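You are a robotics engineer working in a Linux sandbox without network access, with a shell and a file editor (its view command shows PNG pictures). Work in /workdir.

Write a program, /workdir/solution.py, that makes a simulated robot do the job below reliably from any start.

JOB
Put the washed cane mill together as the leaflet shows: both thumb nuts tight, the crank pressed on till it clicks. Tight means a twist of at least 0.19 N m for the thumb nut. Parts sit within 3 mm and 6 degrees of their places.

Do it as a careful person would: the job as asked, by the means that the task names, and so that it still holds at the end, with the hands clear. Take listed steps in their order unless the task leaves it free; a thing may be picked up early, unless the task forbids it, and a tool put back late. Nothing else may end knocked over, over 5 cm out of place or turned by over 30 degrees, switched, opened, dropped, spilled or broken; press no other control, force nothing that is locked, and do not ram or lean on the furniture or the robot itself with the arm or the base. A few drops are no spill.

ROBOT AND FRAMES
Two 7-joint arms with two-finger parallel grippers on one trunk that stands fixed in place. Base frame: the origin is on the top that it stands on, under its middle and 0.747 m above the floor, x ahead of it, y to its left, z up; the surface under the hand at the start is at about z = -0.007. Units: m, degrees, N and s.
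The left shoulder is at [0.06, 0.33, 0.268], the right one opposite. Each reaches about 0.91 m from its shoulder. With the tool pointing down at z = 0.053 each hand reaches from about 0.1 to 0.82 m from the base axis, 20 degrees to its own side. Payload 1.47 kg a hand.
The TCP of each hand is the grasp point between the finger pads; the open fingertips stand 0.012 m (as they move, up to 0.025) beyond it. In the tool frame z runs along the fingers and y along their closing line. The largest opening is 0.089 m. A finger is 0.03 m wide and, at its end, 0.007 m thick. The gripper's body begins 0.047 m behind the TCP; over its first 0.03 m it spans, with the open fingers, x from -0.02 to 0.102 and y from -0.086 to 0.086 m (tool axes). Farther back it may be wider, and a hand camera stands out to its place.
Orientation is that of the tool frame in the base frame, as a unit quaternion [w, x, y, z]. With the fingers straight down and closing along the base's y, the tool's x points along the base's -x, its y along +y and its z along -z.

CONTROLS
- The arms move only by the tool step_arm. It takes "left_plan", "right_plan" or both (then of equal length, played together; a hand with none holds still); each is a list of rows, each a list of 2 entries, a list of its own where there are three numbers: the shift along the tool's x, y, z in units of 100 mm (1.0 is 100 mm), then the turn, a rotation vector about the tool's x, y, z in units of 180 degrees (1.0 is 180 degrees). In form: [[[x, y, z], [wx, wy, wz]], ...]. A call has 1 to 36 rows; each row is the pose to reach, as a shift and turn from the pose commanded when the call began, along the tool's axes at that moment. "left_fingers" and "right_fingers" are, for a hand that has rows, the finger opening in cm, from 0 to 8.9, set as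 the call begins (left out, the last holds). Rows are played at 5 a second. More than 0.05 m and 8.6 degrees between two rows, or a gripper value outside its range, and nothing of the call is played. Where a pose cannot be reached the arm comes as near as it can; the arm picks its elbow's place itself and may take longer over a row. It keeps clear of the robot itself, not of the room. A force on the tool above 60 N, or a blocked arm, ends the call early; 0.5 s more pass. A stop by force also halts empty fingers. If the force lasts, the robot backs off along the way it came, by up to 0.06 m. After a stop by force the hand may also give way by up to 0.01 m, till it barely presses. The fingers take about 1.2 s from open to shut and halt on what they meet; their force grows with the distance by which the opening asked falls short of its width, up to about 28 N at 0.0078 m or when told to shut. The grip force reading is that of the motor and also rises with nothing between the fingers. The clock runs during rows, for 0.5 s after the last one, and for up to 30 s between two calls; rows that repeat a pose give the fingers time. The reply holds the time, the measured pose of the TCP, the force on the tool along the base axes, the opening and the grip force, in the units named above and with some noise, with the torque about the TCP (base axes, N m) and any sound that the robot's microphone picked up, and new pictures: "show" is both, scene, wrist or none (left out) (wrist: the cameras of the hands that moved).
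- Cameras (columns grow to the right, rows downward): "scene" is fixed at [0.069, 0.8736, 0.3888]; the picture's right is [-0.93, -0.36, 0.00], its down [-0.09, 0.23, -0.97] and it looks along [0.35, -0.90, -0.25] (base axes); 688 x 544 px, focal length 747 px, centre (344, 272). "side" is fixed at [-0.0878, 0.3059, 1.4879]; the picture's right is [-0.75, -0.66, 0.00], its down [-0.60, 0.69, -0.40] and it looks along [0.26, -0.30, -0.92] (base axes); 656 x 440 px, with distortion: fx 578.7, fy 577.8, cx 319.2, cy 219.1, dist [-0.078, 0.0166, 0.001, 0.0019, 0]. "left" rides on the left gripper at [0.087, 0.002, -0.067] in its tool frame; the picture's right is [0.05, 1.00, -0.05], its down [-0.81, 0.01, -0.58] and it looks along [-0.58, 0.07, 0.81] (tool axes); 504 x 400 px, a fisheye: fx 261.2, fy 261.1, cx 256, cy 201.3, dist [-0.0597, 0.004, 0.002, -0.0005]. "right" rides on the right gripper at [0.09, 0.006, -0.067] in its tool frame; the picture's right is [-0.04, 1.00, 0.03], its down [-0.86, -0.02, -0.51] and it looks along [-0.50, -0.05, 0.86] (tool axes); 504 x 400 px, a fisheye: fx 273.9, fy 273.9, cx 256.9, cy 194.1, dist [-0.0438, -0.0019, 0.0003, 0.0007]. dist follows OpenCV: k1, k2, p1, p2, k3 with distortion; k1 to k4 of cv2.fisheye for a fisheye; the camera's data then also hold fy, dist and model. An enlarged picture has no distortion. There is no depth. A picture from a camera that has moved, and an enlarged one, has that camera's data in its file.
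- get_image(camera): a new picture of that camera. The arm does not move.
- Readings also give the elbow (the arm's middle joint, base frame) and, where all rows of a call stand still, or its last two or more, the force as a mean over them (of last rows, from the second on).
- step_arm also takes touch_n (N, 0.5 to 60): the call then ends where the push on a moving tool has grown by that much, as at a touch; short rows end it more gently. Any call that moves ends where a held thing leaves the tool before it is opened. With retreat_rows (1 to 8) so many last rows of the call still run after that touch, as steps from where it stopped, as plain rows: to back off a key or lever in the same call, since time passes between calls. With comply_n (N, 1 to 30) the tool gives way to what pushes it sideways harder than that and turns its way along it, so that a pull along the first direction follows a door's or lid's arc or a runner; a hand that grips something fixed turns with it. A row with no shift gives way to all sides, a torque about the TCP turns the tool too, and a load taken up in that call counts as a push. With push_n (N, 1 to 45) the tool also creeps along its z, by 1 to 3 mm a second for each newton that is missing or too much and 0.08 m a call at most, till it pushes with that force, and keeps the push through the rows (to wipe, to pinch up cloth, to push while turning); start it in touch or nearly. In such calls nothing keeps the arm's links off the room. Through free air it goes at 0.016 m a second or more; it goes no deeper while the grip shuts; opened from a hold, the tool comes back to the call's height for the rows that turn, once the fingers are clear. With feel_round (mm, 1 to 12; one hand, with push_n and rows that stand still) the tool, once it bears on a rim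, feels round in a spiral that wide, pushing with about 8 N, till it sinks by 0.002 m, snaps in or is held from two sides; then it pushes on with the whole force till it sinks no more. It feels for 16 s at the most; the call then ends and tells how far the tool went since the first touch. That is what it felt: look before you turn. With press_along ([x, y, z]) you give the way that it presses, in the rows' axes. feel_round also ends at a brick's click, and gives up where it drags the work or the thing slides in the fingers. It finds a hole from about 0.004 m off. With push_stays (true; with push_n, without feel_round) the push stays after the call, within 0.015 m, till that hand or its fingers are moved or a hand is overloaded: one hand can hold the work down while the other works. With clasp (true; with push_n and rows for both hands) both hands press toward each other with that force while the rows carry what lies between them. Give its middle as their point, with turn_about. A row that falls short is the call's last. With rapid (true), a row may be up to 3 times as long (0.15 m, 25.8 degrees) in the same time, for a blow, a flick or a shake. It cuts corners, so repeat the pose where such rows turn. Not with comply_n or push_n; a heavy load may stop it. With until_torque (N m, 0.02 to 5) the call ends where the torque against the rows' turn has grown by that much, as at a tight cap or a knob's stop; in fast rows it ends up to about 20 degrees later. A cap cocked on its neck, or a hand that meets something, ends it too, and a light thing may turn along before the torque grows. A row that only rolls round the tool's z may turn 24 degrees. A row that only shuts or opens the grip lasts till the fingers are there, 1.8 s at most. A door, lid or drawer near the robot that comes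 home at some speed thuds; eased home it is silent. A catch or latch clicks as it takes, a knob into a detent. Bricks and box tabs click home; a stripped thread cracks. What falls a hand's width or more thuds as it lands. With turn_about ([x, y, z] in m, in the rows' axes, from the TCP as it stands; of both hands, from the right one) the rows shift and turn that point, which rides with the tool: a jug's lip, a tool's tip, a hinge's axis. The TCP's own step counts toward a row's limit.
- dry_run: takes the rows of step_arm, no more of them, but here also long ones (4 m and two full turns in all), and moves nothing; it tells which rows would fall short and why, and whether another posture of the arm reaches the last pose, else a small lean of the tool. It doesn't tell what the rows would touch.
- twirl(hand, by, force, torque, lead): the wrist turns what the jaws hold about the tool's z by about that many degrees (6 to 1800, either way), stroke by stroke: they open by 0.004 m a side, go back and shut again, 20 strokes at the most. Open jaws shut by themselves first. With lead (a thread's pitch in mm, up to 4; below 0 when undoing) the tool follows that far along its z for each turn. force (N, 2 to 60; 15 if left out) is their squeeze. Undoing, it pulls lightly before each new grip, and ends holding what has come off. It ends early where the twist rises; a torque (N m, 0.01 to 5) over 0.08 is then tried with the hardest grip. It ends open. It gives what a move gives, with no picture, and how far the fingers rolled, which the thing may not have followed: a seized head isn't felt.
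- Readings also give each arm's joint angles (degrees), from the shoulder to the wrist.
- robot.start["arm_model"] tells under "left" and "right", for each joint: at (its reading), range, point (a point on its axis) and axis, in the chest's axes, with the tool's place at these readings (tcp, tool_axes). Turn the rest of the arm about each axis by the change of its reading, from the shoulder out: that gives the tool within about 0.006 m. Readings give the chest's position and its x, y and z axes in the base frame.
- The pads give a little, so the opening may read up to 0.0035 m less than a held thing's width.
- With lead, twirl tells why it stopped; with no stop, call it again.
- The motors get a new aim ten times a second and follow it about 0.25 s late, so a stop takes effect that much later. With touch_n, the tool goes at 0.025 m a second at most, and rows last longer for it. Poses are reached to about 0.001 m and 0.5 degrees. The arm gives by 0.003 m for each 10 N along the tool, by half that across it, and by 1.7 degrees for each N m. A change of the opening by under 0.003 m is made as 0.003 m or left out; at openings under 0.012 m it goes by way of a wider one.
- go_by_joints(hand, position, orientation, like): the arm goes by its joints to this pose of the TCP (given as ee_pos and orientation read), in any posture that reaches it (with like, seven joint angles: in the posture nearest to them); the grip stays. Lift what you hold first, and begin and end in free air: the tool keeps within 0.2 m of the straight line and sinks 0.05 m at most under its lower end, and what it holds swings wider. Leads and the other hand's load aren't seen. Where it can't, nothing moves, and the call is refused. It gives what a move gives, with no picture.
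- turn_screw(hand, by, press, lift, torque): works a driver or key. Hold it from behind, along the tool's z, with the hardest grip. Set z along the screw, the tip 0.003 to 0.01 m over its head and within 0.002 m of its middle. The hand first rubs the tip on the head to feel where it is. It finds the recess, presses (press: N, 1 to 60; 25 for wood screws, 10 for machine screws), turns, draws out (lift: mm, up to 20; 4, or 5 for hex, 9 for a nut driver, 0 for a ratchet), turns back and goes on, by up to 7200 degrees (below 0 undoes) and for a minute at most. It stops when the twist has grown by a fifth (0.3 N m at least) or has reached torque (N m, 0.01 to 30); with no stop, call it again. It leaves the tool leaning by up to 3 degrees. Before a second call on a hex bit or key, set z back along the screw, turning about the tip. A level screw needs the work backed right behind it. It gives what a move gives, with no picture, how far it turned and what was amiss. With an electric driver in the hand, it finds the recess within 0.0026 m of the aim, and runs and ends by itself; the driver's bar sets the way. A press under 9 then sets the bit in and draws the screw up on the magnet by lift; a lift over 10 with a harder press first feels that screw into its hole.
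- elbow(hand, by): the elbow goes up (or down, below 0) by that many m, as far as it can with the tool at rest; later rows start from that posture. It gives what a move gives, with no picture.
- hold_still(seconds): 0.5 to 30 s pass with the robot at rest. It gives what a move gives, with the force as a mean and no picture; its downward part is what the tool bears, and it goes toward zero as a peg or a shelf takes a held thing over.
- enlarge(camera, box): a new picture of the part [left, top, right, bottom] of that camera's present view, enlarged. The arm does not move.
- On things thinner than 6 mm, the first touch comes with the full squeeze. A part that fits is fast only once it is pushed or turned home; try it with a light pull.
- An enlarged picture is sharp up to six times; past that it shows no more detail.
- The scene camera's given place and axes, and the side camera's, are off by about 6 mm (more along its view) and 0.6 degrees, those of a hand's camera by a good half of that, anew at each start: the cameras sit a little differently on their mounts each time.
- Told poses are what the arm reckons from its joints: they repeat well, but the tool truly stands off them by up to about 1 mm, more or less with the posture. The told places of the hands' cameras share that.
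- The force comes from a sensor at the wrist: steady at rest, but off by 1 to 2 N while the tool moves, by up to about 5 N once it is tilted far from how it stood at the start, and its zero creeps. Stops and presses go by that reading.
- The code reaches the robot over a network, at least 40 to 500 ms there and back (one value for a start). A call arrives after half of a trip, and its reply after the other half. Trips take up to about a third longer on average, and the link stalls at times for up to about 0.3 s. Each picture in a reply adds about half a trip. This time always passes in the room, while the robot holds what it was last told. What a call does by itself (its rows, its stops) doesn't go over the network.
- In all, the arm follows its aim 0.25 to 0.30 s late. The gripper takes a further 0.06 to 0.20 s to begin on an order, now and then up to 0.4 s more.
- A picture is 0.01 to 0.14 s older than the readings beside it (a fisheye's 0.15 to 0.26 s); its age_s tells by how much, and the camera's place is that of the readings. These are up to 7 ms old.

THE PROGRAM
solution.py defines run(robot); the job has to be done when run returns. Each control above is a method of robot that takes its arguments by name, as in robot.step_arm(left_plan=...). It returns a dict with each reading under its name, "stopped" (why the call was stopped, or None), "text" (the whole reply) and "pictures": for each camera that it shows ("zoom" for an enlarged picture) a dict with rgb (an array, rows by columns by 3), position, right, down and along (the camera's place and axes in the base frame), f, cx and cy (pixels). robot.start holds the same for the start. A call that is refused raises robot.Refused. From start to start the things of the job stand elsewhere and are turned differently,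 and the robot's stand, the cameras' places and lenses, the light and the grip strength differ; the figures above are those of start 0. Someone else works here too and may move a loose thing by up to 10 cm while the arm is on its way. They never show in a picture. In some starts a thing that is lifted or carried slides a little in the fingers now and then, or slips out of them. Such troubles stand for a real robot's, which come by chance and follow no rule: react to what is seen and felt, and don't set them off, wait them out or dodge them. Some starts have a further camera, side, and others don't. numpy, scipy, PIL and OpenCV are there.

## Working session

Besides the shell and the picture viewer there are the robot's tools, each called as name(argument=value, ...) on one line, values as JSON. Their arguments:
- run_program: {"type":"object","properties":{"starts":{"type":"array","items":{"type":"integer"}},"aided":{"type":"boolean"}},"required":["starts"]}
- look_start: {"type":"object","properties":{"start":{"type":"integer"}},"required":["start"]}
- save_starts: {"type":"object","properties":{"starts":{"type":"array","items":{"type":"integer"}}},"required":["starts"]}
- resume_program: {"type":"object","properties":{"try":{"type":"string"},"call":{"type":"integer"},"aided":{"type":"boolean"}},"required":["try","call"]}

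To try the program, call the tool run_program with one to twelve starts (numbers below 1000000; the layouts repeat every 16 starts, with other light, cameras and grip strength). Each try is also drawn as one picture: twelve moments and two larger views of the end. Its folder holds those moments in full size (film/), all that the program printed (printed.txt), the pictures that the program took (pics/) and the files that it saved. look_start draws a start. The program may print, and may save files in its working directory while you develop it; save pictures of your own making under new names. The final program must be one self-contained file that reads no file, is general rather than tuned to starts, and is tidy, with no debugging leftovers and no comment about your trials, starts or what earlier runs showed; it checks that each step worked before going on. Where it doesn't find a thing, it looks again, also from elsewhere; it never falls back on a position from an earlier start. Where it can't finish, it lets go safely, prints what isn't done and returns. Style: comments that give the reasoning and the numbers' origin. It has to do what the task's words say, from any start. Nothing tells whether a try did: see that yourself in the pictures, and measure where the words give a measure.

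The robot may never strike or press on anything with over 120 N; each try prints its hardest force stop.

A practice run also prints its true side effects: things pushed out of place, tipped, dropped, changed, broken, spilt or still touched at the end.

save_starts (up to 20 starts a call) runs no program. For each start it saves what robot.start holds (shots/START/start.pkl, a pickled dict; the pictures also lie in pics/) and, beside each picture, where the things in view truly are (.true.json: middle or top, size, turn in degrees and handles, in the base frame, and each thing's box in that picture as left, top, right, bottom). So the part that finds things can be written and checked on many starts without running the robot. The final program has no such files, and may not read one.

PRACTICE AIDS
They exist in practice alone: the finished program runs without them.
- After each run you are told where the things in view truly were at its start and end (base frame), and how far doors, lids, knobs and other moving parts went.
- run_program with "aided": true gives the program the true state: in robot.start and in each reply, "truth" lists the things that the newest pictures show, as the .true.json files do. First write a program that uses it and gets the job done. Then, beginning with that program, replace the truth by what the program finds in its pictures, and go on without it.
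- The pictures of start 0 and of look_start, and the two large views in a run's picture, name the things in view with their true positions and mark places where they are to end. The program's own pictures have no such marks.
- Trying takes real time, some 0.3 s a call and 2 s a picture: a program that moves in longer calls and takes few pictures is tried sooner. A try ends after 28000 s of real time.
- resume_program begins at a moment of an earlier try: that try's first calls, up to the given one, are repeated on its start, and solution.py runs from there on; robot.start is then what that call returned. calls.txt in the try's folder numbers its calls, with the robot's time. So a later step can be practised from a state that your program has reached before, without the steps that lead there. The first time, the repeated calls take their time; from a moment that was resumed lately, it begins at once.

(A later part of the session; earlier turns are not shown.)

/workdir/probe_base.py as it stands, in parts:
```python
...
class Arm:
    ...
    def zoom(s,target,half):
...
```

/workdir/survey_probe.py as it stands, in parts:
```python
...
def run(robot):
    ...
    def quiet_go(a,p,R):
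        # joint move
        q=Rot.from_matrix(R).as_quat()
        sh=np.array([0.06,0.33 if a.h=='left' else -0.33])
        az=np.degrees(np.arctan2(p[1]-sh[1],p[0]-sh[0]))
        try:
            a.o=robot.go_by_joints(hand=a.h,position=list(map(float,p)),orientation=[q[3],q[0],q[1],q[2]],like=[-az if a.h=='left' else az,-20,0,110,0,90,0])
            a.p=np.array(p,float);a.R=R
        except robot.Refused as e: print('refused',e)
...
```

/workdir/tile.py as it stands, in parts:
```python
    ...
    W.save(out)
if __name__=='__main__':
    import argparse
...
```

run_program(starts=[1,2,3,4,5,6,7,8,9,10,12,15], aided=true)

```text
start 1: the program ran to its end; ended at 45 s after 66 calls; force stops 0; side effects: none; picture: runs/007_start1/film.png
truly, at the start (base frame, m): short-axle roller middle [0.089, 0.13, 0.053], turned 12.0 degrees; long-axle roller middle [0.219, 0.014, 0.075], turned -109.0 degrees; short-axle roller middle [0.289, 0.553, 0.053], turned -75.0 degrees; flanged bush middle [0.191, 0.316, 0.006], turned 132.0 degrees; flanged bush middle [0.547, 0.375, 0.006], turned 175.0 degrees; flanged bush middle [0.42, 0.178, 0.006], turned -106.0 degrees; flanged bush middle [0.236, 0.309, 0.006], turned -1.0 degrees; flanged bush middle [0.547, 0.487, 0.006], turned -101.0 degrees; flanged bush middle [0.513, 0.005, 0.006], turned -169.0 degrees; mill top plate middle [0.236, -0.216, 0.017], turned -100.0 degrees; feed plate middle [0.368, -0.256, 0.037], turned -91.0 degrees; juice chute middle [0.319, -0.145, 0.011], turned -81.0 degrees; tasting cup middle [0.105, -0.15, 0.012], turned -45.0 degrees; juice strainer middle [0.434, -0.3, 0.01], turned 173.0 degrees; thumb nut middle [0.229, 0.18, 0.004], turned 131.0 degrees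; thumb nut middle [0.3, -0.39, 0.004], turned 163.0 degrees
truly, at the end (base frame, m): short-axle roller middle [0.089, 0.13, 0.053], turned 12.0 degrees; long-axle roller middle [0.219, 0.014, 0.075], turned -109.0 degrees; short-axle roller middle [0.289, 0.553, 0.053], turned -75.0 degrees; flanged bush middle [0.191, 0.316, 0.006], turned 132.0 degrees; flanged bush middle [0.547, 0.375, 0.006], turned 175.0 degrees; flanged bush middle [0.42, 0.178, 0.006], turned -106.0 degrees; flanged bush middle [0.236, 0.309, 0.006], turned -1.0 degrees; flanged bush middle [0.547, 0.487, 0.006], turned -101.0 degrees; flanged bush middle [0.513, 0.005, 0.006], turned -169.0 degrees; mill top plate middle [0.236, -0.216, 0.017], turned -100.0 degrees; feed plate middle [0.368, -0.256, 0.037], turned -91.0 degrees; juice chute middle [0.319, -0.145, 0.011], turned -81.0 degrees; tasting cup middle [0.105, -0.15, 0.012], turned -45.0 degrees; juice strainer middle [0.434, -0.3, 0.01], turned 173.0 degrees; thumb nut middle [0.229, 0.18, 0.004], turned 131.0 degrees; thumb nut middle [0.3, -0.39, 0.004], turned 163.0 degrees
/workdir/runs/007_start1 2 True 01:14:57
79.5369336605072

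start 2: the program ran to its end; ended at 51 s after 66 calls; force stops 0; side effects: none; picture: runs/007_start2/film.png
truly, at the start (base frame, m): short-axle roller middle [0.458, 0.131, 0.054], turned 17.0 degrees; long-axle roller middle [0.145, 0.492, 0.066], turned 164.0 degrees; short-axle roller middle [0.426, 0.671, 0.025], turned -174.0 degrees; flanged bush middle [0.53, 0.291, 0.007], turned 176.0 degrees; flanged bush middle [0.571, 0.348, 0.007], turned 29.0 degrees; flanged bush middle [0.321, 0.394, 0.013], turned -143.0 degrees; flanged bush middle [0.452, 0.28, 0.007], turned 107.0 degrees; flanged bush middle [0.493, 0.345, 0.007], turned 115.0 degrees; flanged bush middle [0.195, 0.17, 0.007], turned -81.0 degrees; mill top plate middle [0.273, -0.123, 0.018], turned -85.0 degrees; feed plate middle [0.377, -0.21, 0.038], turned -76.0 degrees; juice chute middle [0.182, -0.109, 0.006], turned 123.0 degrees; tasting cup middle [0.459, -0.39, 0.013], turned 72.0 degrees; juice strainer middle [0.347, -0.366, 0.006], turned -2.0 degrees; thumb nut middle [0.381, 0.048, 0.006], turned 158.0 degrees; thumb nut middle [0.431, 0.205, 0.005], turned 84.0 degrees
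truly, at the end (base frame, m): short-axle roller middle [0.458, 0.131, 0.054], turned 17.0 degrees; long-axle roller middle [0.145, 0.492, 0.066], turned 164.0 degrees; short-axle roller middle [0.426, 0.671, 0.025], turned -174.0 degrees; flanged bush middle [0.53, 0.291, 0.007], turned 176.0 degrees; flanged bush middle [0.571, 0.348, 0.007], turned 29.0 degrees; flanged bush middle [0.321, 0.394, 0.013], turned -143.0 degrees; flanged bush middle [0.452, 0.28, 0.007], turned 107.0 degrees; flanged bush middle [0.493, 0.345, 0.007], turned 115.0 degrees; flanged bush middle [0.195, 0.17, 0.007], turned -81.0 degrees; mill top plate middle [0.273, -0.123, 0.018], turned -85.0 degrees; feed plate middle [0.377, -0.21, 0.038], turned -76.0 degrees; juice chute middle [0.182, -0.109, 0.006], turned 123.0 degrees; tasting cup middle [0.459, -0.39, 0.013], turned 72.0 degrees; juice strainer middle [0.347, -0.366, 0.006], turned -2.0 degrees; thumb nut middle [0.381, 0.048, 0.006], turned 158.0 degrees; thumb nut middle [0.431, 0.205, 0.005], turned 84.0 degrees
/workdir/runs/007_start2 2 True 01:15:19
79.01777577400208

start 3: the program ran to its end; ended at 71 s after 66 calls; force stops 0; side effects: none; picture: runs/007_start3/film.png
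truly, at the start (base frame, m): short-axle roller middle [0.547, 0.215, 0.052], turned -10.0 degrees; long-axle roller middle [0.239, 0.037, 0.067], turned 90.0 degrees; short-axle roller middle [0.447, 0.437, 0.052], turned -29.0 degrees; flanged bush middle [0.164, 0.49, 0.005], turned -30.0 degrees; flanged bush middle [0.525, 0.328, 0.005], turned -123.0 degrees; flanged bush middle [0.266, 0.11, 0.005], turned 33.0 degrees; flanged bush middle [0.358, 0.564, 0.005], turned 12.0 degrees; flanged bush middle [0.24, 0.221, 0.005], turned -148.0 degrees; flanged bush middle [0.169, 0.411, 0.005], turned 164.0 degrees; mill top plate middle [0.286, -0.186, 0.016], turned -85.0 degrees; feed plate middle [0.421, -0.269, 0.036], turned -92.0 degrees; juice chute middle [0.451, 0.037, 0.005], turned -139.0 degrees; tasting cup middle [0.531, 0.111, 0.011], turned 140.0 degrees; juice strainer middle [0.356, -0.295, 0.01], turned -104.0 degrees; thumb nut middle [0.108, -0.148, 0.003], turned 172.0 degrees; thumb nut middle [0.484, -0.146, 0.003], turned -8.0 degrees
truly, at the end (base frame, m): short-axle roller middle [0.547, 0.215, 0.052], turned -10.0 degrees; long-axle roller middle [0.239, 0.037, 0.067], turned 90.0 degrees; short-axle roller middle [0.447, 0.437, 0.052], turned -29.0 degrees; flanged bush middle [0.164, 0.49, 0.005], turned -30.0 degrees; flanged bush middle [0.525, 0.328, 0.005], turned -123.0 degrees; flanged bush middle [0.266, 0.11, 0.005], turned 33.0 degrees; flanged bush middle [0.358, 0.564, 0.005], turned 12.0 degrees; flanged bush middle [0.24, 0.221, 0.005], turned -148.0 degrees; flanged bush middle [0.169, 0.411, 0.005], turned 164.0 degrees; mill top plate middle [0.286, -0.186, 0.016], turned -85.0 degrees; feed plate middle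 [0.421, -0.269, 0.036], turned -92.0 degrees; juice chute middle [0.451, 0.037, 0.005], turned -139.0 degrees; tasting cup middle [0.531, 0.111, 0.011], turned 140.0 degrees; juice strainer middle [0.356, -0.295, 0.01], turned -104.0 degrees; thumb nut middle [0.108, -0.148, 0.003], turned 172.0 degrees; thumb nut middle [0.484, -0.146, 0.003], turned -8.0 degrees
/workdir/runs/007_start3 2 True 01:14:54
93.06976318359375

start 4: the program ran to its end; ended at 78 s after 66 calls; force stops 0; side effects: none; picture: runs/007_start4/film.png
truly, at the start (base frame, m): short-axle roller middle [0.301, 0.263, 0.049], turned -180.0 degrees; long-axle roller middle [0.181, 0.257, 0.061], turned 127.0 degrees; short-axle roller middle [0.532, 0.645, 0.049], turned -122.0 degrees; flanged bush middle [0.627, 0.253, 0.001], turned 54.0 degrees; flanged bush middle [0.546, 0.292, 0.001], turned 71.0 degrees; flanged bush middle [0.48, 0.201, 0.001], turned 176.0 degrees; flanged bush middle [0.247, 0.52, 0.001], turned -90.0 degrees; flanged bush middle [0.3, 0.653, 0.001], turned -4.0 degrees; flanged bush middle [0.343, 0.452, 0.007], turned -30.0 degrees; mill top plate middle [0.208, -0.101, 0.013], turned -89.0 degrees; feed plate middle [0.376, -0.193, 0.033], turned -99.0 degrees; juice chute middle [0.439, 0.072, 0.001], turned -168.0 degrees; tasting cup middle [0.292, -0.109, 0.013], turned 96.0 degrees; juice strainer middle [0.228, -0.354, 0.001], turned 160.0 degrees; thumb nut middle [0.469, 0.127, -0.001], turned 80.0 degrees; thumb nut middle [0.373, -0.373, -0.001], turned 176.0 degrees
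truly, at the end (base frame, m): short-axle roller middle [0.301, 0.263, 0.049], turned -180.0 degrees; long-axle roller middle [0.181, 0.257, 0.061], turned 127.0 degrees; short-axle roller middle [0.532, 0.645, 0.049], turned -122.0 degrees; flanged bush middle [0.627, 0.253, 0.001], turned 54.0 degrees; flanged bush middle [0.546, 0.292, 0.001], turned 71.0 degrees; flanged bush middle [0.48, 0.201, 0.001], turned 176.0 degrees; flanged bush middle [0.247, 0.52, 0.001], turned -90.0 degrees; flanged bush middle [0.3, 0.653, 0.001], turned -4.0 degrees; flanged bush middle [0.343, 0.452, 0.007], turned -30.0 degrees; mill top plate middle [0.208, -0.101, 0.013], turned -89.0 degrees; feed plate middle [0.376, -0.193, 0.033], turned -99.0 degrees; juice chute middle [0.439, 0.072, 0.001], turned -168.0 degrees; tasting cup middle [0.292, -0.109, 0.013], turned 96.0 degrees; juice strainer middle [0.228, -0.354, 0.001], turned 160.0 degrees; thumb nut middle [0.469, 0.127, -0.001], turned 80.0 degrees; thumb nut middle [0.373, -0.373, -0.001], turned 176.0 degrees
/workdir/runs/007_start4 2 True 01:15:23
95.28037858009338

start 5: the program ran to its end; ended at 56 s after 66 calls; force stops 0; side effects: none; picture: runs/007_start5/film.png
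truly, at the start (base frame, m): short-axle roller middle [0.487, -0.039, 0.049], turned 24.0 degrees; long-axle roller middle [0.111, 0.202, 0.062], turned 25.0 degrees; short-axle roller middle [0.461, 0.068, 0.049], turned 90.0 degrees; flanged bush middle [0.578, 0.008, 0.0], turned 73.0 degrees; flanged bush middle [0.35, 0.18, 0.006], turned -63.0 degrees; flanged bush middle [0.508, 0.291, 0.004], turned 73.0 degrees; flanged bush middle [0.535, 0.365, 0.0], turned -76.0 degrees; flanged bush middle [0.448, 0.368, 0.0], turned -162.0 degrees; flanged bush middle [0.185, 0.008, 0.0], turned 96.0 degrees; mill top plate middle [0.242, -0.338, 0.012], turned -96.0 degrees; feed plate middle [0.361, -0.427, 0.033], turned -100.0 degrees; juice chute middle [0.364, -0.61, 0.0], turned 154.0 degrees; tasting cup middle [0.108, -0.114, 0.006], turned 51.0 degrees; juice strainer middle [0.2, -0.536, 0.0], turned -62.0 degrees; thumb nut middle [0.046, -0.184, -0.002], turned 147.0 degrees; thumb nut middle [0.322, -0.379, 0.004], turned 153.0 degrees
truly, at the end (base frame, m): short-axle roller middle [0.487, -0.039, 0.049], turned 24.0 degrees; long-axle roller middle [0.111, 0.202, 0.062], turned 25.0 degrees; short-axle roller middle [0.461, 0.068, 0.049], turned 90.0 degrees; flanged bush middle [0.578, 0.008, 0.0], turned 73.0 degrees; flanged bush middle [0.35, 0.18, 0.006], turned -63.0 degrees; flanged bush middle [0.508, 0.291, 0.004], turned 73.0 degrees; flanged bush middle [0.535, 0.365, 0.0], turned -76.0 degrees; flanged bush middle [0.448, 0.368, 0.0], turned -162.0 degrees; flanged bush middle [0.185, 0.008, 0.0], turned 96.0 degrees; mill top plate middle [0.242, -0.338, 0.012], turned -96.0 degrees; feed plate middle [0.361, -0.427, 0.033],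 turned -100.0 degrees; juice chute middle [0.364, -0.61, 0.0], turned 154.0 degrees; tasting cup middle [0.108, -0.114, 0.006], turned 51.0 degrees; juice strainer middle [0.2, -0.536, 0.0], turned -62.0 degrees; thumb nut middle [0.046, -0.184, -0.002], turned 147.0 degrees; thumb nut middle [0.322, -0.379, 0.004], turned 153.0 degrees
/workdir/runs/007_start5 2 True 01:14:27
87.47376561164856

start 6: the program ran to its end; ended at 58 s after 66 calls; force stops 0; side effects: none; picture: runs/007_start6/film.png
truly, at the start (base frame, m): short-axle roller middle [0.301, 0.418, 0.06], turned 80.0 degrees; long-axle roller middle [0.293, 0.258, 0.072], turned -170.0 degrees; short-axle roller middle [0.076, 0.104, 0.055], turned 95.0 degrees; flanged bush middle [0.221, 0.252, 0.014], turned 26.0 degrees; flanged bush middle [0.15, 0.105, 0.008], turned -55.0 degrees; flanged bush middle [0.536, 0.346, 0.008], turned -35.0 degrees; flanged bush middle [0.301, 0.534, 0.008], turned 88.0 degrees; flanged bush middle [0.224, 0.108, 0.008], turned 114.0 degrees; flanged bush middle [0.52, 0.152, 0.008], turned 64.0 degrees; mill top plate middle [0.235, -0.268, 0.019], turned -91.0 degrees; feed plate middle [0.384, -0.291, 0.039], turned -87.0 degrees; juice chute middle [0.42, -0.495, 0.007], turned 74.0 degrees; tasting cup middle [0.376, -0.005, 0.014], turned 112.0 degrees; juice strainer middle [0.302, -0.51, 0.007], turned 176.0 degrees; thumb nut middle [0.426, -0.104, 0.006], turned -57.0 degrees; thumb nut middle [0.15, -0.15, 0.006], turned 125.0 degrees
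truly, at the end (base frame, m): short-axle roller middle [0.301, 0.418, 0.06], turned 80.0 degrees; long-axle roller middle [0.293, 0.258, 0.072], turned -170.0 degrees; short-axle roller middle [0.076, 0.104, 0.055], turned 95.0 degrees; flanged bush middle [0.221, 0.252, 0.014], turned 26.0 degrees; flanged bush middle [0.15, 0.105, 0.008], turned -55.0 degrees; flanged bush middle [0.536, 0.346, 0.008], turned -35.0 degrees; flanged bush middle [0.301, 0.534, 0.008], turned 88.0 degrees; flanged bush middle [0.224, 0.108, 0.008], turned 114.0 degrees; flanged bush middle [0.52, 0.152, 0.008], turned 64.0 degrees; mill top plate middle [0.235, -0.268, 0.019], turned -91.0 degrees; feed plate middle [0.384, -0.291, 0.039], turned -87.0 degrees; juice chute middle [0.42, -0.495, 0.007], turned 74.0 degrees; tasting cup middle [0.376, -0.005, 0.014], turned 112.0 degrees; juice strainer middle [0.302, -0.51, 0.007], turned 176.0 degrees; thumb nut middle [0.426, -0.104, 0.006], turned -57.0 degrees; thumb nut middle [0.15, -0.15, 0.006], turned 125.0 degrees
/workdir/runs/007_start6 2 True 01:14:56
90.09051775932312

start 7: the program ran to its end; ended at 58 s after 66 calls; force stops 0; side effects: none; picture: runs/007_start7/film.png
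truly, at the start (base frame, m): short-axle roller middle [0.427, 0.397, 0.054], turned 168.0 degrees; long-axle roller middle [0.196, 0.067, 0.065], turned 28.0 degrees; short-axle roller middle [0.081, 0.449, 0.054], turned 19.0 degrees; flanged bush middle [0.107, 0.202, 0.008], turned -47.0 degrees; flanged bush middle [0.483, 0.215, 0.008], turned -132.0 degrees; flanged bush middle [0.353, 0.094, 0.008], turned -144.0 degrees; flanged bush middle [0.5, 0.12, 0.008], turned 164.0 degrees; flanged bush middle [0.207, 0.14, 0.008], turned 4.0 degrees; flanged bush middle [0.289, 0.235, 0.013], turned 102.0 degrees; mill top plate middle [0.193, -0.287, 0.019], turned -99.0 degrees; feed plate middle [0.311, -0.358, 0.038], turned -97.0 degrees; juice chute middle [0.267, -0.31, 0.013], turned 69.0 degrees; tasting cup middle [0.315, -0.23, 0.019], turned 161.0 degrees; juice strainer middle [0.379, -0.38, 0.01], turned -150.0 degrees; thumb nut middle [0.174, -0.126, 0.006], turned 65.0 degrees; thumb nut middle [0.117, 0.021, 0.006], turned -19.0 degrees
truly, at the end (base frame, m): short-axle roller middle [0.427, 0.397, 0.054], turned 168.0 degrees; long-axle roller middle [0.196, 0.067, 0.065], turned 28.0 degrees; short-axle roller middle [0.081, 0.449, 0.054], turned 19.0 degrees; flanged bush middle [0.107, 0.202, 0.008], turned -47.0 degrees; flanged bush middle [0.483, 0.215, 0.008], turned -132.0 degrees; flanged bush middle [0.353, 0.094, 0.008], turned -144.0 degrees; flanged bush middle [0.5, 0.12, 0.008], turned 164.0 degrees; flanged bush middle [0.207, 0.14, 0.008], turned 4.0 degrees; flanged bush middle [0.289, 0.235, 0.013], turned 102.0 degrees; mill top plate middle [0.193, -0.287, 0.019], turned -99.0 degrees; feed plate middle [0.311,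 -0.358, 0.038], turned -97.0 degrees; juice chute middle [0.267, -0.31, 0.013], turned 69.0 degrees; tasting cup middle [0.315, -0.23, 0.019], turned 161.0 degrees; juice strainer middle [0.379, -0.38, 0.01], turned -150.0 degrees; thumb nut middle [0.174, -0.126, 0.006], turned 65.0 degrees; thumb nut middle [0.117, 0.021, 0.006], turned -19.0 degrees
/workdir/runs/007_start7 2 True 01:14:57
90.28566908836365

start 8: the program ran to its end; ended at 66 s after 66 calls; force stops 0; side effects: none; picture: runs/007_start8/film.png
truly, at the start (base frame, m): short-axle roller middle [0.483, 0.014, 0.055], turned 46.0 degrees; long-axle roller middle [0.16, -0.072, 0.068], turned -90.0 degrees; short-axle roller middle [0.493, 0.315, 0.055], turned 85.0 degrees; flanged bush middle [0.279, 0.421, 0.007], turned -149.0 degrees; flanged bush middle [0.26, 0.115, 0.013], turned -95.0 degrees; flanged bush middle [0.527, -0.108, 0.007], turned -129.0 degrees; flanged bush middle [0.094, 0.115, 0.007], turned -69.0 degrees; flanged bush middle [0.235, -0.005, 0.007], turned -173.0 degrees; flanged bush middle [0.27, 0.338, 0.013], turned -136.0 degrees; mill top plate middle [0.282, -0.389, 0.019], turned -102.0 degrees; feed plate middle [0.414, -0.408, 0.039], turned -75.0 degrees; juice chute middle [0.5, -0.213, 0.007], turned 130.0 degrees; tasting cup middle [0.169, -0.352, 0.013], turned 49.0 degrees; juice strainer middle [0.365, -0.442, 0.012], turned -7.0 degrees; thumb nut middle [0.462, -0.105, 0.005], turned -41.0 degrees; thumb nut middle [0.419, -0.563, 0.005], turned 93.0 degrees
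truly, at the end (base frame, m): short-axle roller middle [0.483, 0.014, 0.055], turned 46.0 degrees; long-axle roller middle [0.16, -0.072, 0.068], turned -90.0 degrees; short-axle roller middle [0.493, 0.315, 0.055], turned 85.0 degrees; flanged bush middle [0.279, 0.421, 0.007], turned -149.0 degrees; flanged bush middle [0.26, 0.115, 0.013], turned -95.0 degrees; flanged bush middle [0.527, -0.108, 0.007], turned -129.0 degrees; flanged bush middle [0.094, 0.115, 0.007], turned -69.0 degrees; flanged bush middle [0.235, -0.005, 0.007], turned -173.0 degrees; flanged bush middle [0.27, 0.338, 0.013], turned -136.0 degrees; mill top plate middle [0.282, -0.389, 0.019], turned -102.0 degrees; feed plate middle [0.414, -0.408, 0.039], turned -75.0 degrees; juice chute middle [0.5, -0.213, 0.007], turned 130.0 degrees; tasting cup middle [0.169, -0.352, 0.013], turned 49.0 degrees; juice strainer middle [0.365, -0.442, 0.012], turned -7.0 degrees; thumb nut middle [0.462, -0.105, 0.005], turned -41.0 degrees; thumb nut middle [0.419, -0.563, 0.005], turned 93.0 degrees
/workdir/runs/007_start8 2 True 01:14:28
94.22160243988037

start 9: the program ran to its end; ended at 58 s after 66 calls; force stops 0; side effects: none; picture: runs/007_start9/film.png
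truly, at the start (base frame, m): short-axle roller middle [0.274, 0.461, 0.032], turned 82.0 degrees; long-axle roller middle [0.514, 0.17, 0.068], turned 180.0 degrees; short-axle roller middle [0.296, 0.278, 0.056], turned -93.0 degrees; flanged bush middle [0.203, 0.192, 0.009], turned 8.0 degrees; flanged bush middle [0.115, 0.448, 0.009], turned -73.0 degrees; flanged bush middle [0.218, 0.129, 0.009], turned -96.0 degrees; flanged bush middle [0.231, 0.538, 0.009], turned 170.0 degrees; flanged bush middle [0.366, 0.614, 0.009], turned 173.0 degrees; flanged bush middle [0.194, 0.259, 0.009], turned -7.0 degrees; mill top plate middle [0.251, -0.187, 0.02], turned -93.0 degrees; feed plate middle [0.39, -0.238, 0.04], turned -77.0 degrees; juice chute middle [0.453, -0.25, 0.011], turned -45.0 degrees; tasting cup middle [0.342, -0.426, 0.015], turned 84.0 degrees; juice strainer middle [0.34, -0.138, 0.014], turned 45.0 degrees; thumb nut middle [0.466, -0.392, 0.007], turned -70.0 degrees; thumb nut middle [0.423, 0.001, 0.007], turned -143.0 degrees
truly, at the end (base frame, m): short-axle roller middle [0.274, 0.461, 0.032], turned 82.0 degrees; long-axle roller middle [0.514, 0.17, 0.068], turned 180.0 degrees; short-axle roller middle [0.296, 0.278, 0.056], turned -93.0 degrees; flanged bush middle [0.203, 0.192, 0.009], turned 8.0 degrees; flanged bush middle [0.115, 0.448, 0.009], turned -73.0 degrees; flanged bush middle [0.218, 0.129, 0.009], turned -96.0 degrees; flanged bush middle [0.231, 0.538, 0.009], turned 170.0 degrees; flanged bush middle [0.366, 0.614, 0.009], turned 173.0 degrees; flanged bush middle [0.194, 0.259, 0.009], turned -7.0 degrees; mill top plate middle [0.251, -0.187, 0.02], turned -93.0 degrees; feed plate middle [0.39, -0.238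, 0.04], turned -77.0 degrees; juice chute middle [0.453, -0.25, 0.011], turned -45.0 degrees; tasting cup middle [0.342, -0.426, 0.015], turned 84.0 degrees; juice strainer middle [0.34, -0.138, 0.014], turned 45.0 degrees; thumb nut middle [0.466, -0.392, 0.007], turned -70.0 degrees; thumb nut middle [0.423, 0.001, 0.007], turned -143.0 degrees
/workdir/runs/007_start9 2 True 01:15:19
82.99904751777649

start 10: the program ran to its end; ended at 50 s after 66 calls; force stops 0; side effects: none; picture: runs/007_start10/film.png
truly, at the start (base frame, m): short-axle roller middle [0.465, 0.324, 0.047], turned -111.0 degrees; long-axle roller middle [0.223, 0.259, 0.065], turned 136.0 degrees; short-axle roller middle [0.101, 0.148, 0.047], turned 81.0 degrees; flanged bush middle [0.381, 0.251, 0.0], turned -45.0 degrees; flanged bush middle [0.129, 0.001, 0.0], turned -26.0 degrees; flanged bush middle [0.129, 0.07, 0.0], turned 102.0 degrees; flanged bush middle [0.405, 0.172, 0.0], turned -117.0 degrees; flanged bush middle [0.492, 0.127, 0.0], turned -33.0 degrees; flanged bush middle [0.184, 0.332, 0.006], turned 98.0 degrees; mill top plate middle [0.335, -0.289, 0.011], turned -75.0 degrees; feed plate middle [0.478, -0.309, 0.031], turned -82.0 degrees; juice chute middle [0.43, -0.482, 0.0], turned -134.0 degrees; tasting cup middle [0.521, -0.203, 0.009], turned -66.0 degrees; juice strainer middle [0.184, -0.12, 0.0], turned 38.0 degrees; thumb nut middle [0.423, -0.049, -0.002], turned 134.0 degrees; thumb nut middle [0.438, 0.066, -0.002], turned 123.0 degrees
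truly, at the end (base frame, m): short-axle roller middle [0.465, 0.324, 0.047], turned -111.0 degrees; long-axle roller middle [0.223, 0.259, 0.065], turned 136.0 degrees; short-axle roller middle [0.101, 0.148, 0.047], turned 81.0 degrees; flanged bush middle [0.381, 0.251, 0.0], turned -45.0 degrees; flanged bush middle [0.129, 0.001, 0.0], turned -26.0 degrees; flanged bush middle [0.129, 0.07, 0.0], turned 102.0 degrees; flanged bush middle [0.405, 0.172, 0.0], turned -117.0 degrees; flanged bush middle [0.492, 0.127, 0.0], turned -33.0 degrees; flanged bush middle [0.184, 0.332, 0.006], turned 98.0 degrees; mill top plate middle [0.335, -0.289, 0.011], turned -75.0 degrees; feed plate middle [0.478, -0.309, 0.031], turned -82.0 degrees; juice chute middle [0.43, -0.482, 0.0], turned -134.0 degrees; tasting cup middle [0.521, -0.203, 0.009], turned -66.0 degrees; juice strainer middle [0.184, -0.12, 0.0], turned 38.0 degrees; thumb nut middle [0.423, -0.049, -0.002], turned 134.0 degrees; thumb nut middle [0.438, 0.066, -0.002], turned 123.0 degrees
/workdir/runs/007_start10 2 True 01:14:26
82.94501662254333

start 12: the program ran to its end; ended at 56 s after 66 calls; force stops 0; side effects: none; picture: runs/007_start12/film.png
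truly, at the start (base frame, m): short-axle roller middle [0.273, 0.267, 0.032], turned -102.0 degrees; long-axle roller middle [0.195, 0.05, 0.068], turned 108.0 degrees; short-axle roller middle [0.539, 0.294, 0.056], turned -80.0 degrees; flanged bush middle [0.327, 0.2, 0.014], turned -4.0 degrees; flanged bush middle [0.422, 0.46, 0.009], turned 41.0 degrees; flanged bush middle [0.16, -0.114, 0.009], turned -158.0 degrees; flanged bush middle [0.224, 0.437, 0.009], turned -54.0 degrees; flanged bush middle [0.293, 0.147, 0.009], turned 36.0 degrees; flanged bush middle [0.517, 0.035, 0.009], turned -44.0 degrees; mill top plate middle [0.262, -0.306, 0.02], turned -91.0 degrees; feed plate middle [0.382, -0.356, 0.04], turned -88.0 degrees; juice chute middle [0.46, -0.297, 0.01], turned -51.0 degrees; tasting cup middle [0.144, -0.216, 0.014], turned 97.0 degrees; juice strainer middle [0.423, -0.535, 0.008], turned -65.0 degrees; thumb nut middle [0.391, -0.259, 0.012], turned 142.0 degrees; thumb nut middle [0.496, -0.182, 0.007], turned 53.0 degrees
truly, at the end (base frame, m): short-axle roller middle [0.273, 0.267, 0.032], turned -102.0 degrees; long-axle roller middle [0.195, 0.05, 0.068], turned 108.0 degrees; short-axle roller middle [0.539, 0.294, 0.056], turned -80.0 degrees; flanged bush middle [0.327, 0.2, 0.014], turned -4.0 degrees; flanged bush middle [0.422, 0.46, 0.009], turned 41.0 degrees; flanged bush middle [0.16, -0.114, 0.009], turned -158.0 degrees; flanged bush middle [0.224, 0.437, 0.009], turned -54.0 degrees; flanged bush middle [0.293, 0.147, 0.009], turned 36.0 degrees; flanged bush middle [0.517, 0.035, 0.009], turned -44.0 degrees; mill top plate middle [0.262, -0.306, 0.02], turned -91.0 degrees; feed plate middle [0.382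, -0.356, 0.04], turned -88.0 degrees; juice chute middle [0.46, -0.297, 0.01], turned -51.0 degrees; tasting cup middle [0.144, -0.216, 0.014], turned 97.0 degrees; juice strainer middle [0.423, -0.535, 0.008], turned -65.0 degrees; thumb nut middle [0.391, -0.259, 0.012], turned 142.0 degrees; thumb nut middle [0.496, -0.182, 0.007], turned 53.0 degrees
/workdir/runs/007_start12 2 True 01:15:23
79.05266618728638

start 15: the program ran to its end; ended at 45 s after 66 calls; force stops 0; side effects: none; picture: runs/007_start15/film.png
truly, at the start (base frame, m): short-axle roller middle [0.306, 0.056, 0.057], turned -76.0 degrees; long-axle roller middle [0.091, -0.085, 0.063], turned -136.0 degrees; short-axle roller middle [0.389, -0.145, 0.051], turned -74.0 degrees; flanged bush middle [0.347, 0.279, 0.003], turned -114.0 degrees; flanged bush middle [0.192, -0.152, 0.003], turned 37.0 degrees; flanged bush middle [0.232, -0.093, 0.003], turned -76.0 degrees; flanged bush middle [0.086, 0.066, 0.003], turned 59.0 degrees; flanged bush middle [0.086, 0.0, 0.003], turned -5.0 degrees; flanged bush middle [0.507, -0.166, 0.003], turned 175.0 degrees; mill top plate middle [0.25, -0.494, 0.015], turned -103.0 degrees; feed plate middle [0.387, -0.555, 0.035], turned -83.0 degrees; juice chute middle [0.38, -0.636, 0.013], turned 12.0 degrees; tasting cup middle [0.411, -0.245, 0.009], turned -127.0 degrees; juice strainer middle [0.469, -0.351, 0.002], turned -154.0 degrees; thumb nut middle [0.313, -0.489, 0.007], turned 82.0 degrees; thumb nut middle [0.223, -0.713, 0.001], turned -71.0 degrees
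truly, at the end (base frame, m): short-axle roller middle [0.306, 0.056, 0.057], turned -76.0 degrees; long-axle roller middle [0.091, -0.085, 0.063], turned -136.0 degrees; short-axle roller middle [0.389, -0.145, 0.051], turned -74.0 degrees; flanged bush middle [0.347, 0.279, 0.003], turned -114.0 degrees; flanged bush middle [0.192, -0.152, 0.003], turned 37.0 degrees; flanged bush middle [0.232, -0.093, 0.003], turned -76.0 degrees; flanged bush middle [0.086, 0.066, 0.003], turned 59.0 degrees; flanged bush middle [0.086, 0.0, 0.003], turned -5.0 degrees; flanged bush middle [0.507, -0.166, 0.003], turned 175.0 degrees; mill top plate middle [0.25, -0.494, 0.015], turned -103.0 degrees; feed plate middle [0.387, -0.555, 0.035], turned -83.0 degrees; juice chute middle [0.38, -0.636, 0.013], turned 12.0 degrees; tasting cup middle [0.411, -0.245, 0.009], turned -127.0 degrees; juice strainer middle [0.469, -0.351, 0.002], turned -154.0 degrees; thumb nut middle [0.313, -0.489, 0.007], turned 82.0 degrees; thumb nut middle [0.223, -0.713, 0.001], turned -71.0 degrees
/workdir/runs/007_start15 2 True 01:14:26
76.74731755256653
```

```bash
cd /workdir
df -h /workdir | tail -1; cat > mosaic.py <<'EOF'
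import json,glob,cv2,numpy as np,sys
def mosaic(d,res=0.0016,x0=-0.05,x1=0.72,y0=-0.85,y1=0.78):
    X,Y=np.meshgrid(np.arange(x1,x0,-res),np.arange(y1,y0,-res),indexing='ij')
    P=np.stack([X,Y,0*X+0.0],-1); out=np.zeros(X.shape+(3,),np.uint8);best=np.full(X.shape,9.)
    for f in sorted(glob.glob(d+'/pics/*zoom.json')):
        c=json.load(open(f));im=cv2.GaussianBlur(cv2.imread(f[:-4]+'png'),(0,0),1.0)
        D=P-c['position'];z=D@np.array(c['along']);u=c['cx']+c['f']*(D@np.array(c['right']))/z;v=c['cy']+c['f']*(D@np.array(c['down']))/z
        s=np.hypot(D[...,0],D[...,1]);ok=(z>0)&(u>0)&(u<503)&(v>0)&(v<503)&(s<best)
        w=cv2.remap(im,u.astype('f'),v.astype('f'),1);out[ok]=w[ok];best[ok]=s[ok]
    cv2.putText(out,d.split('start')[1],(5,25),0,1,(0,255,255),2)
    return out
if __name__=='__main__':
    ds=sorted(glob.glob('runs/00[67]_*'),key=lambda d:int(d.split('start')[1]))
    for k in (0,8):
        m=[mosaic(d) for d in ds[k:k+8]]
        if len(m)%2:m.append(0*m[0])
        cv2.imwrite(f'v/m{k}.png',np.vstack([np.hstack(m[i:i+2]) for i in range(0,len(m),2)]))
EOF
python3 mosaic.py
```

```text
/dev/vda        252G  1.8G   80G   3% /
```

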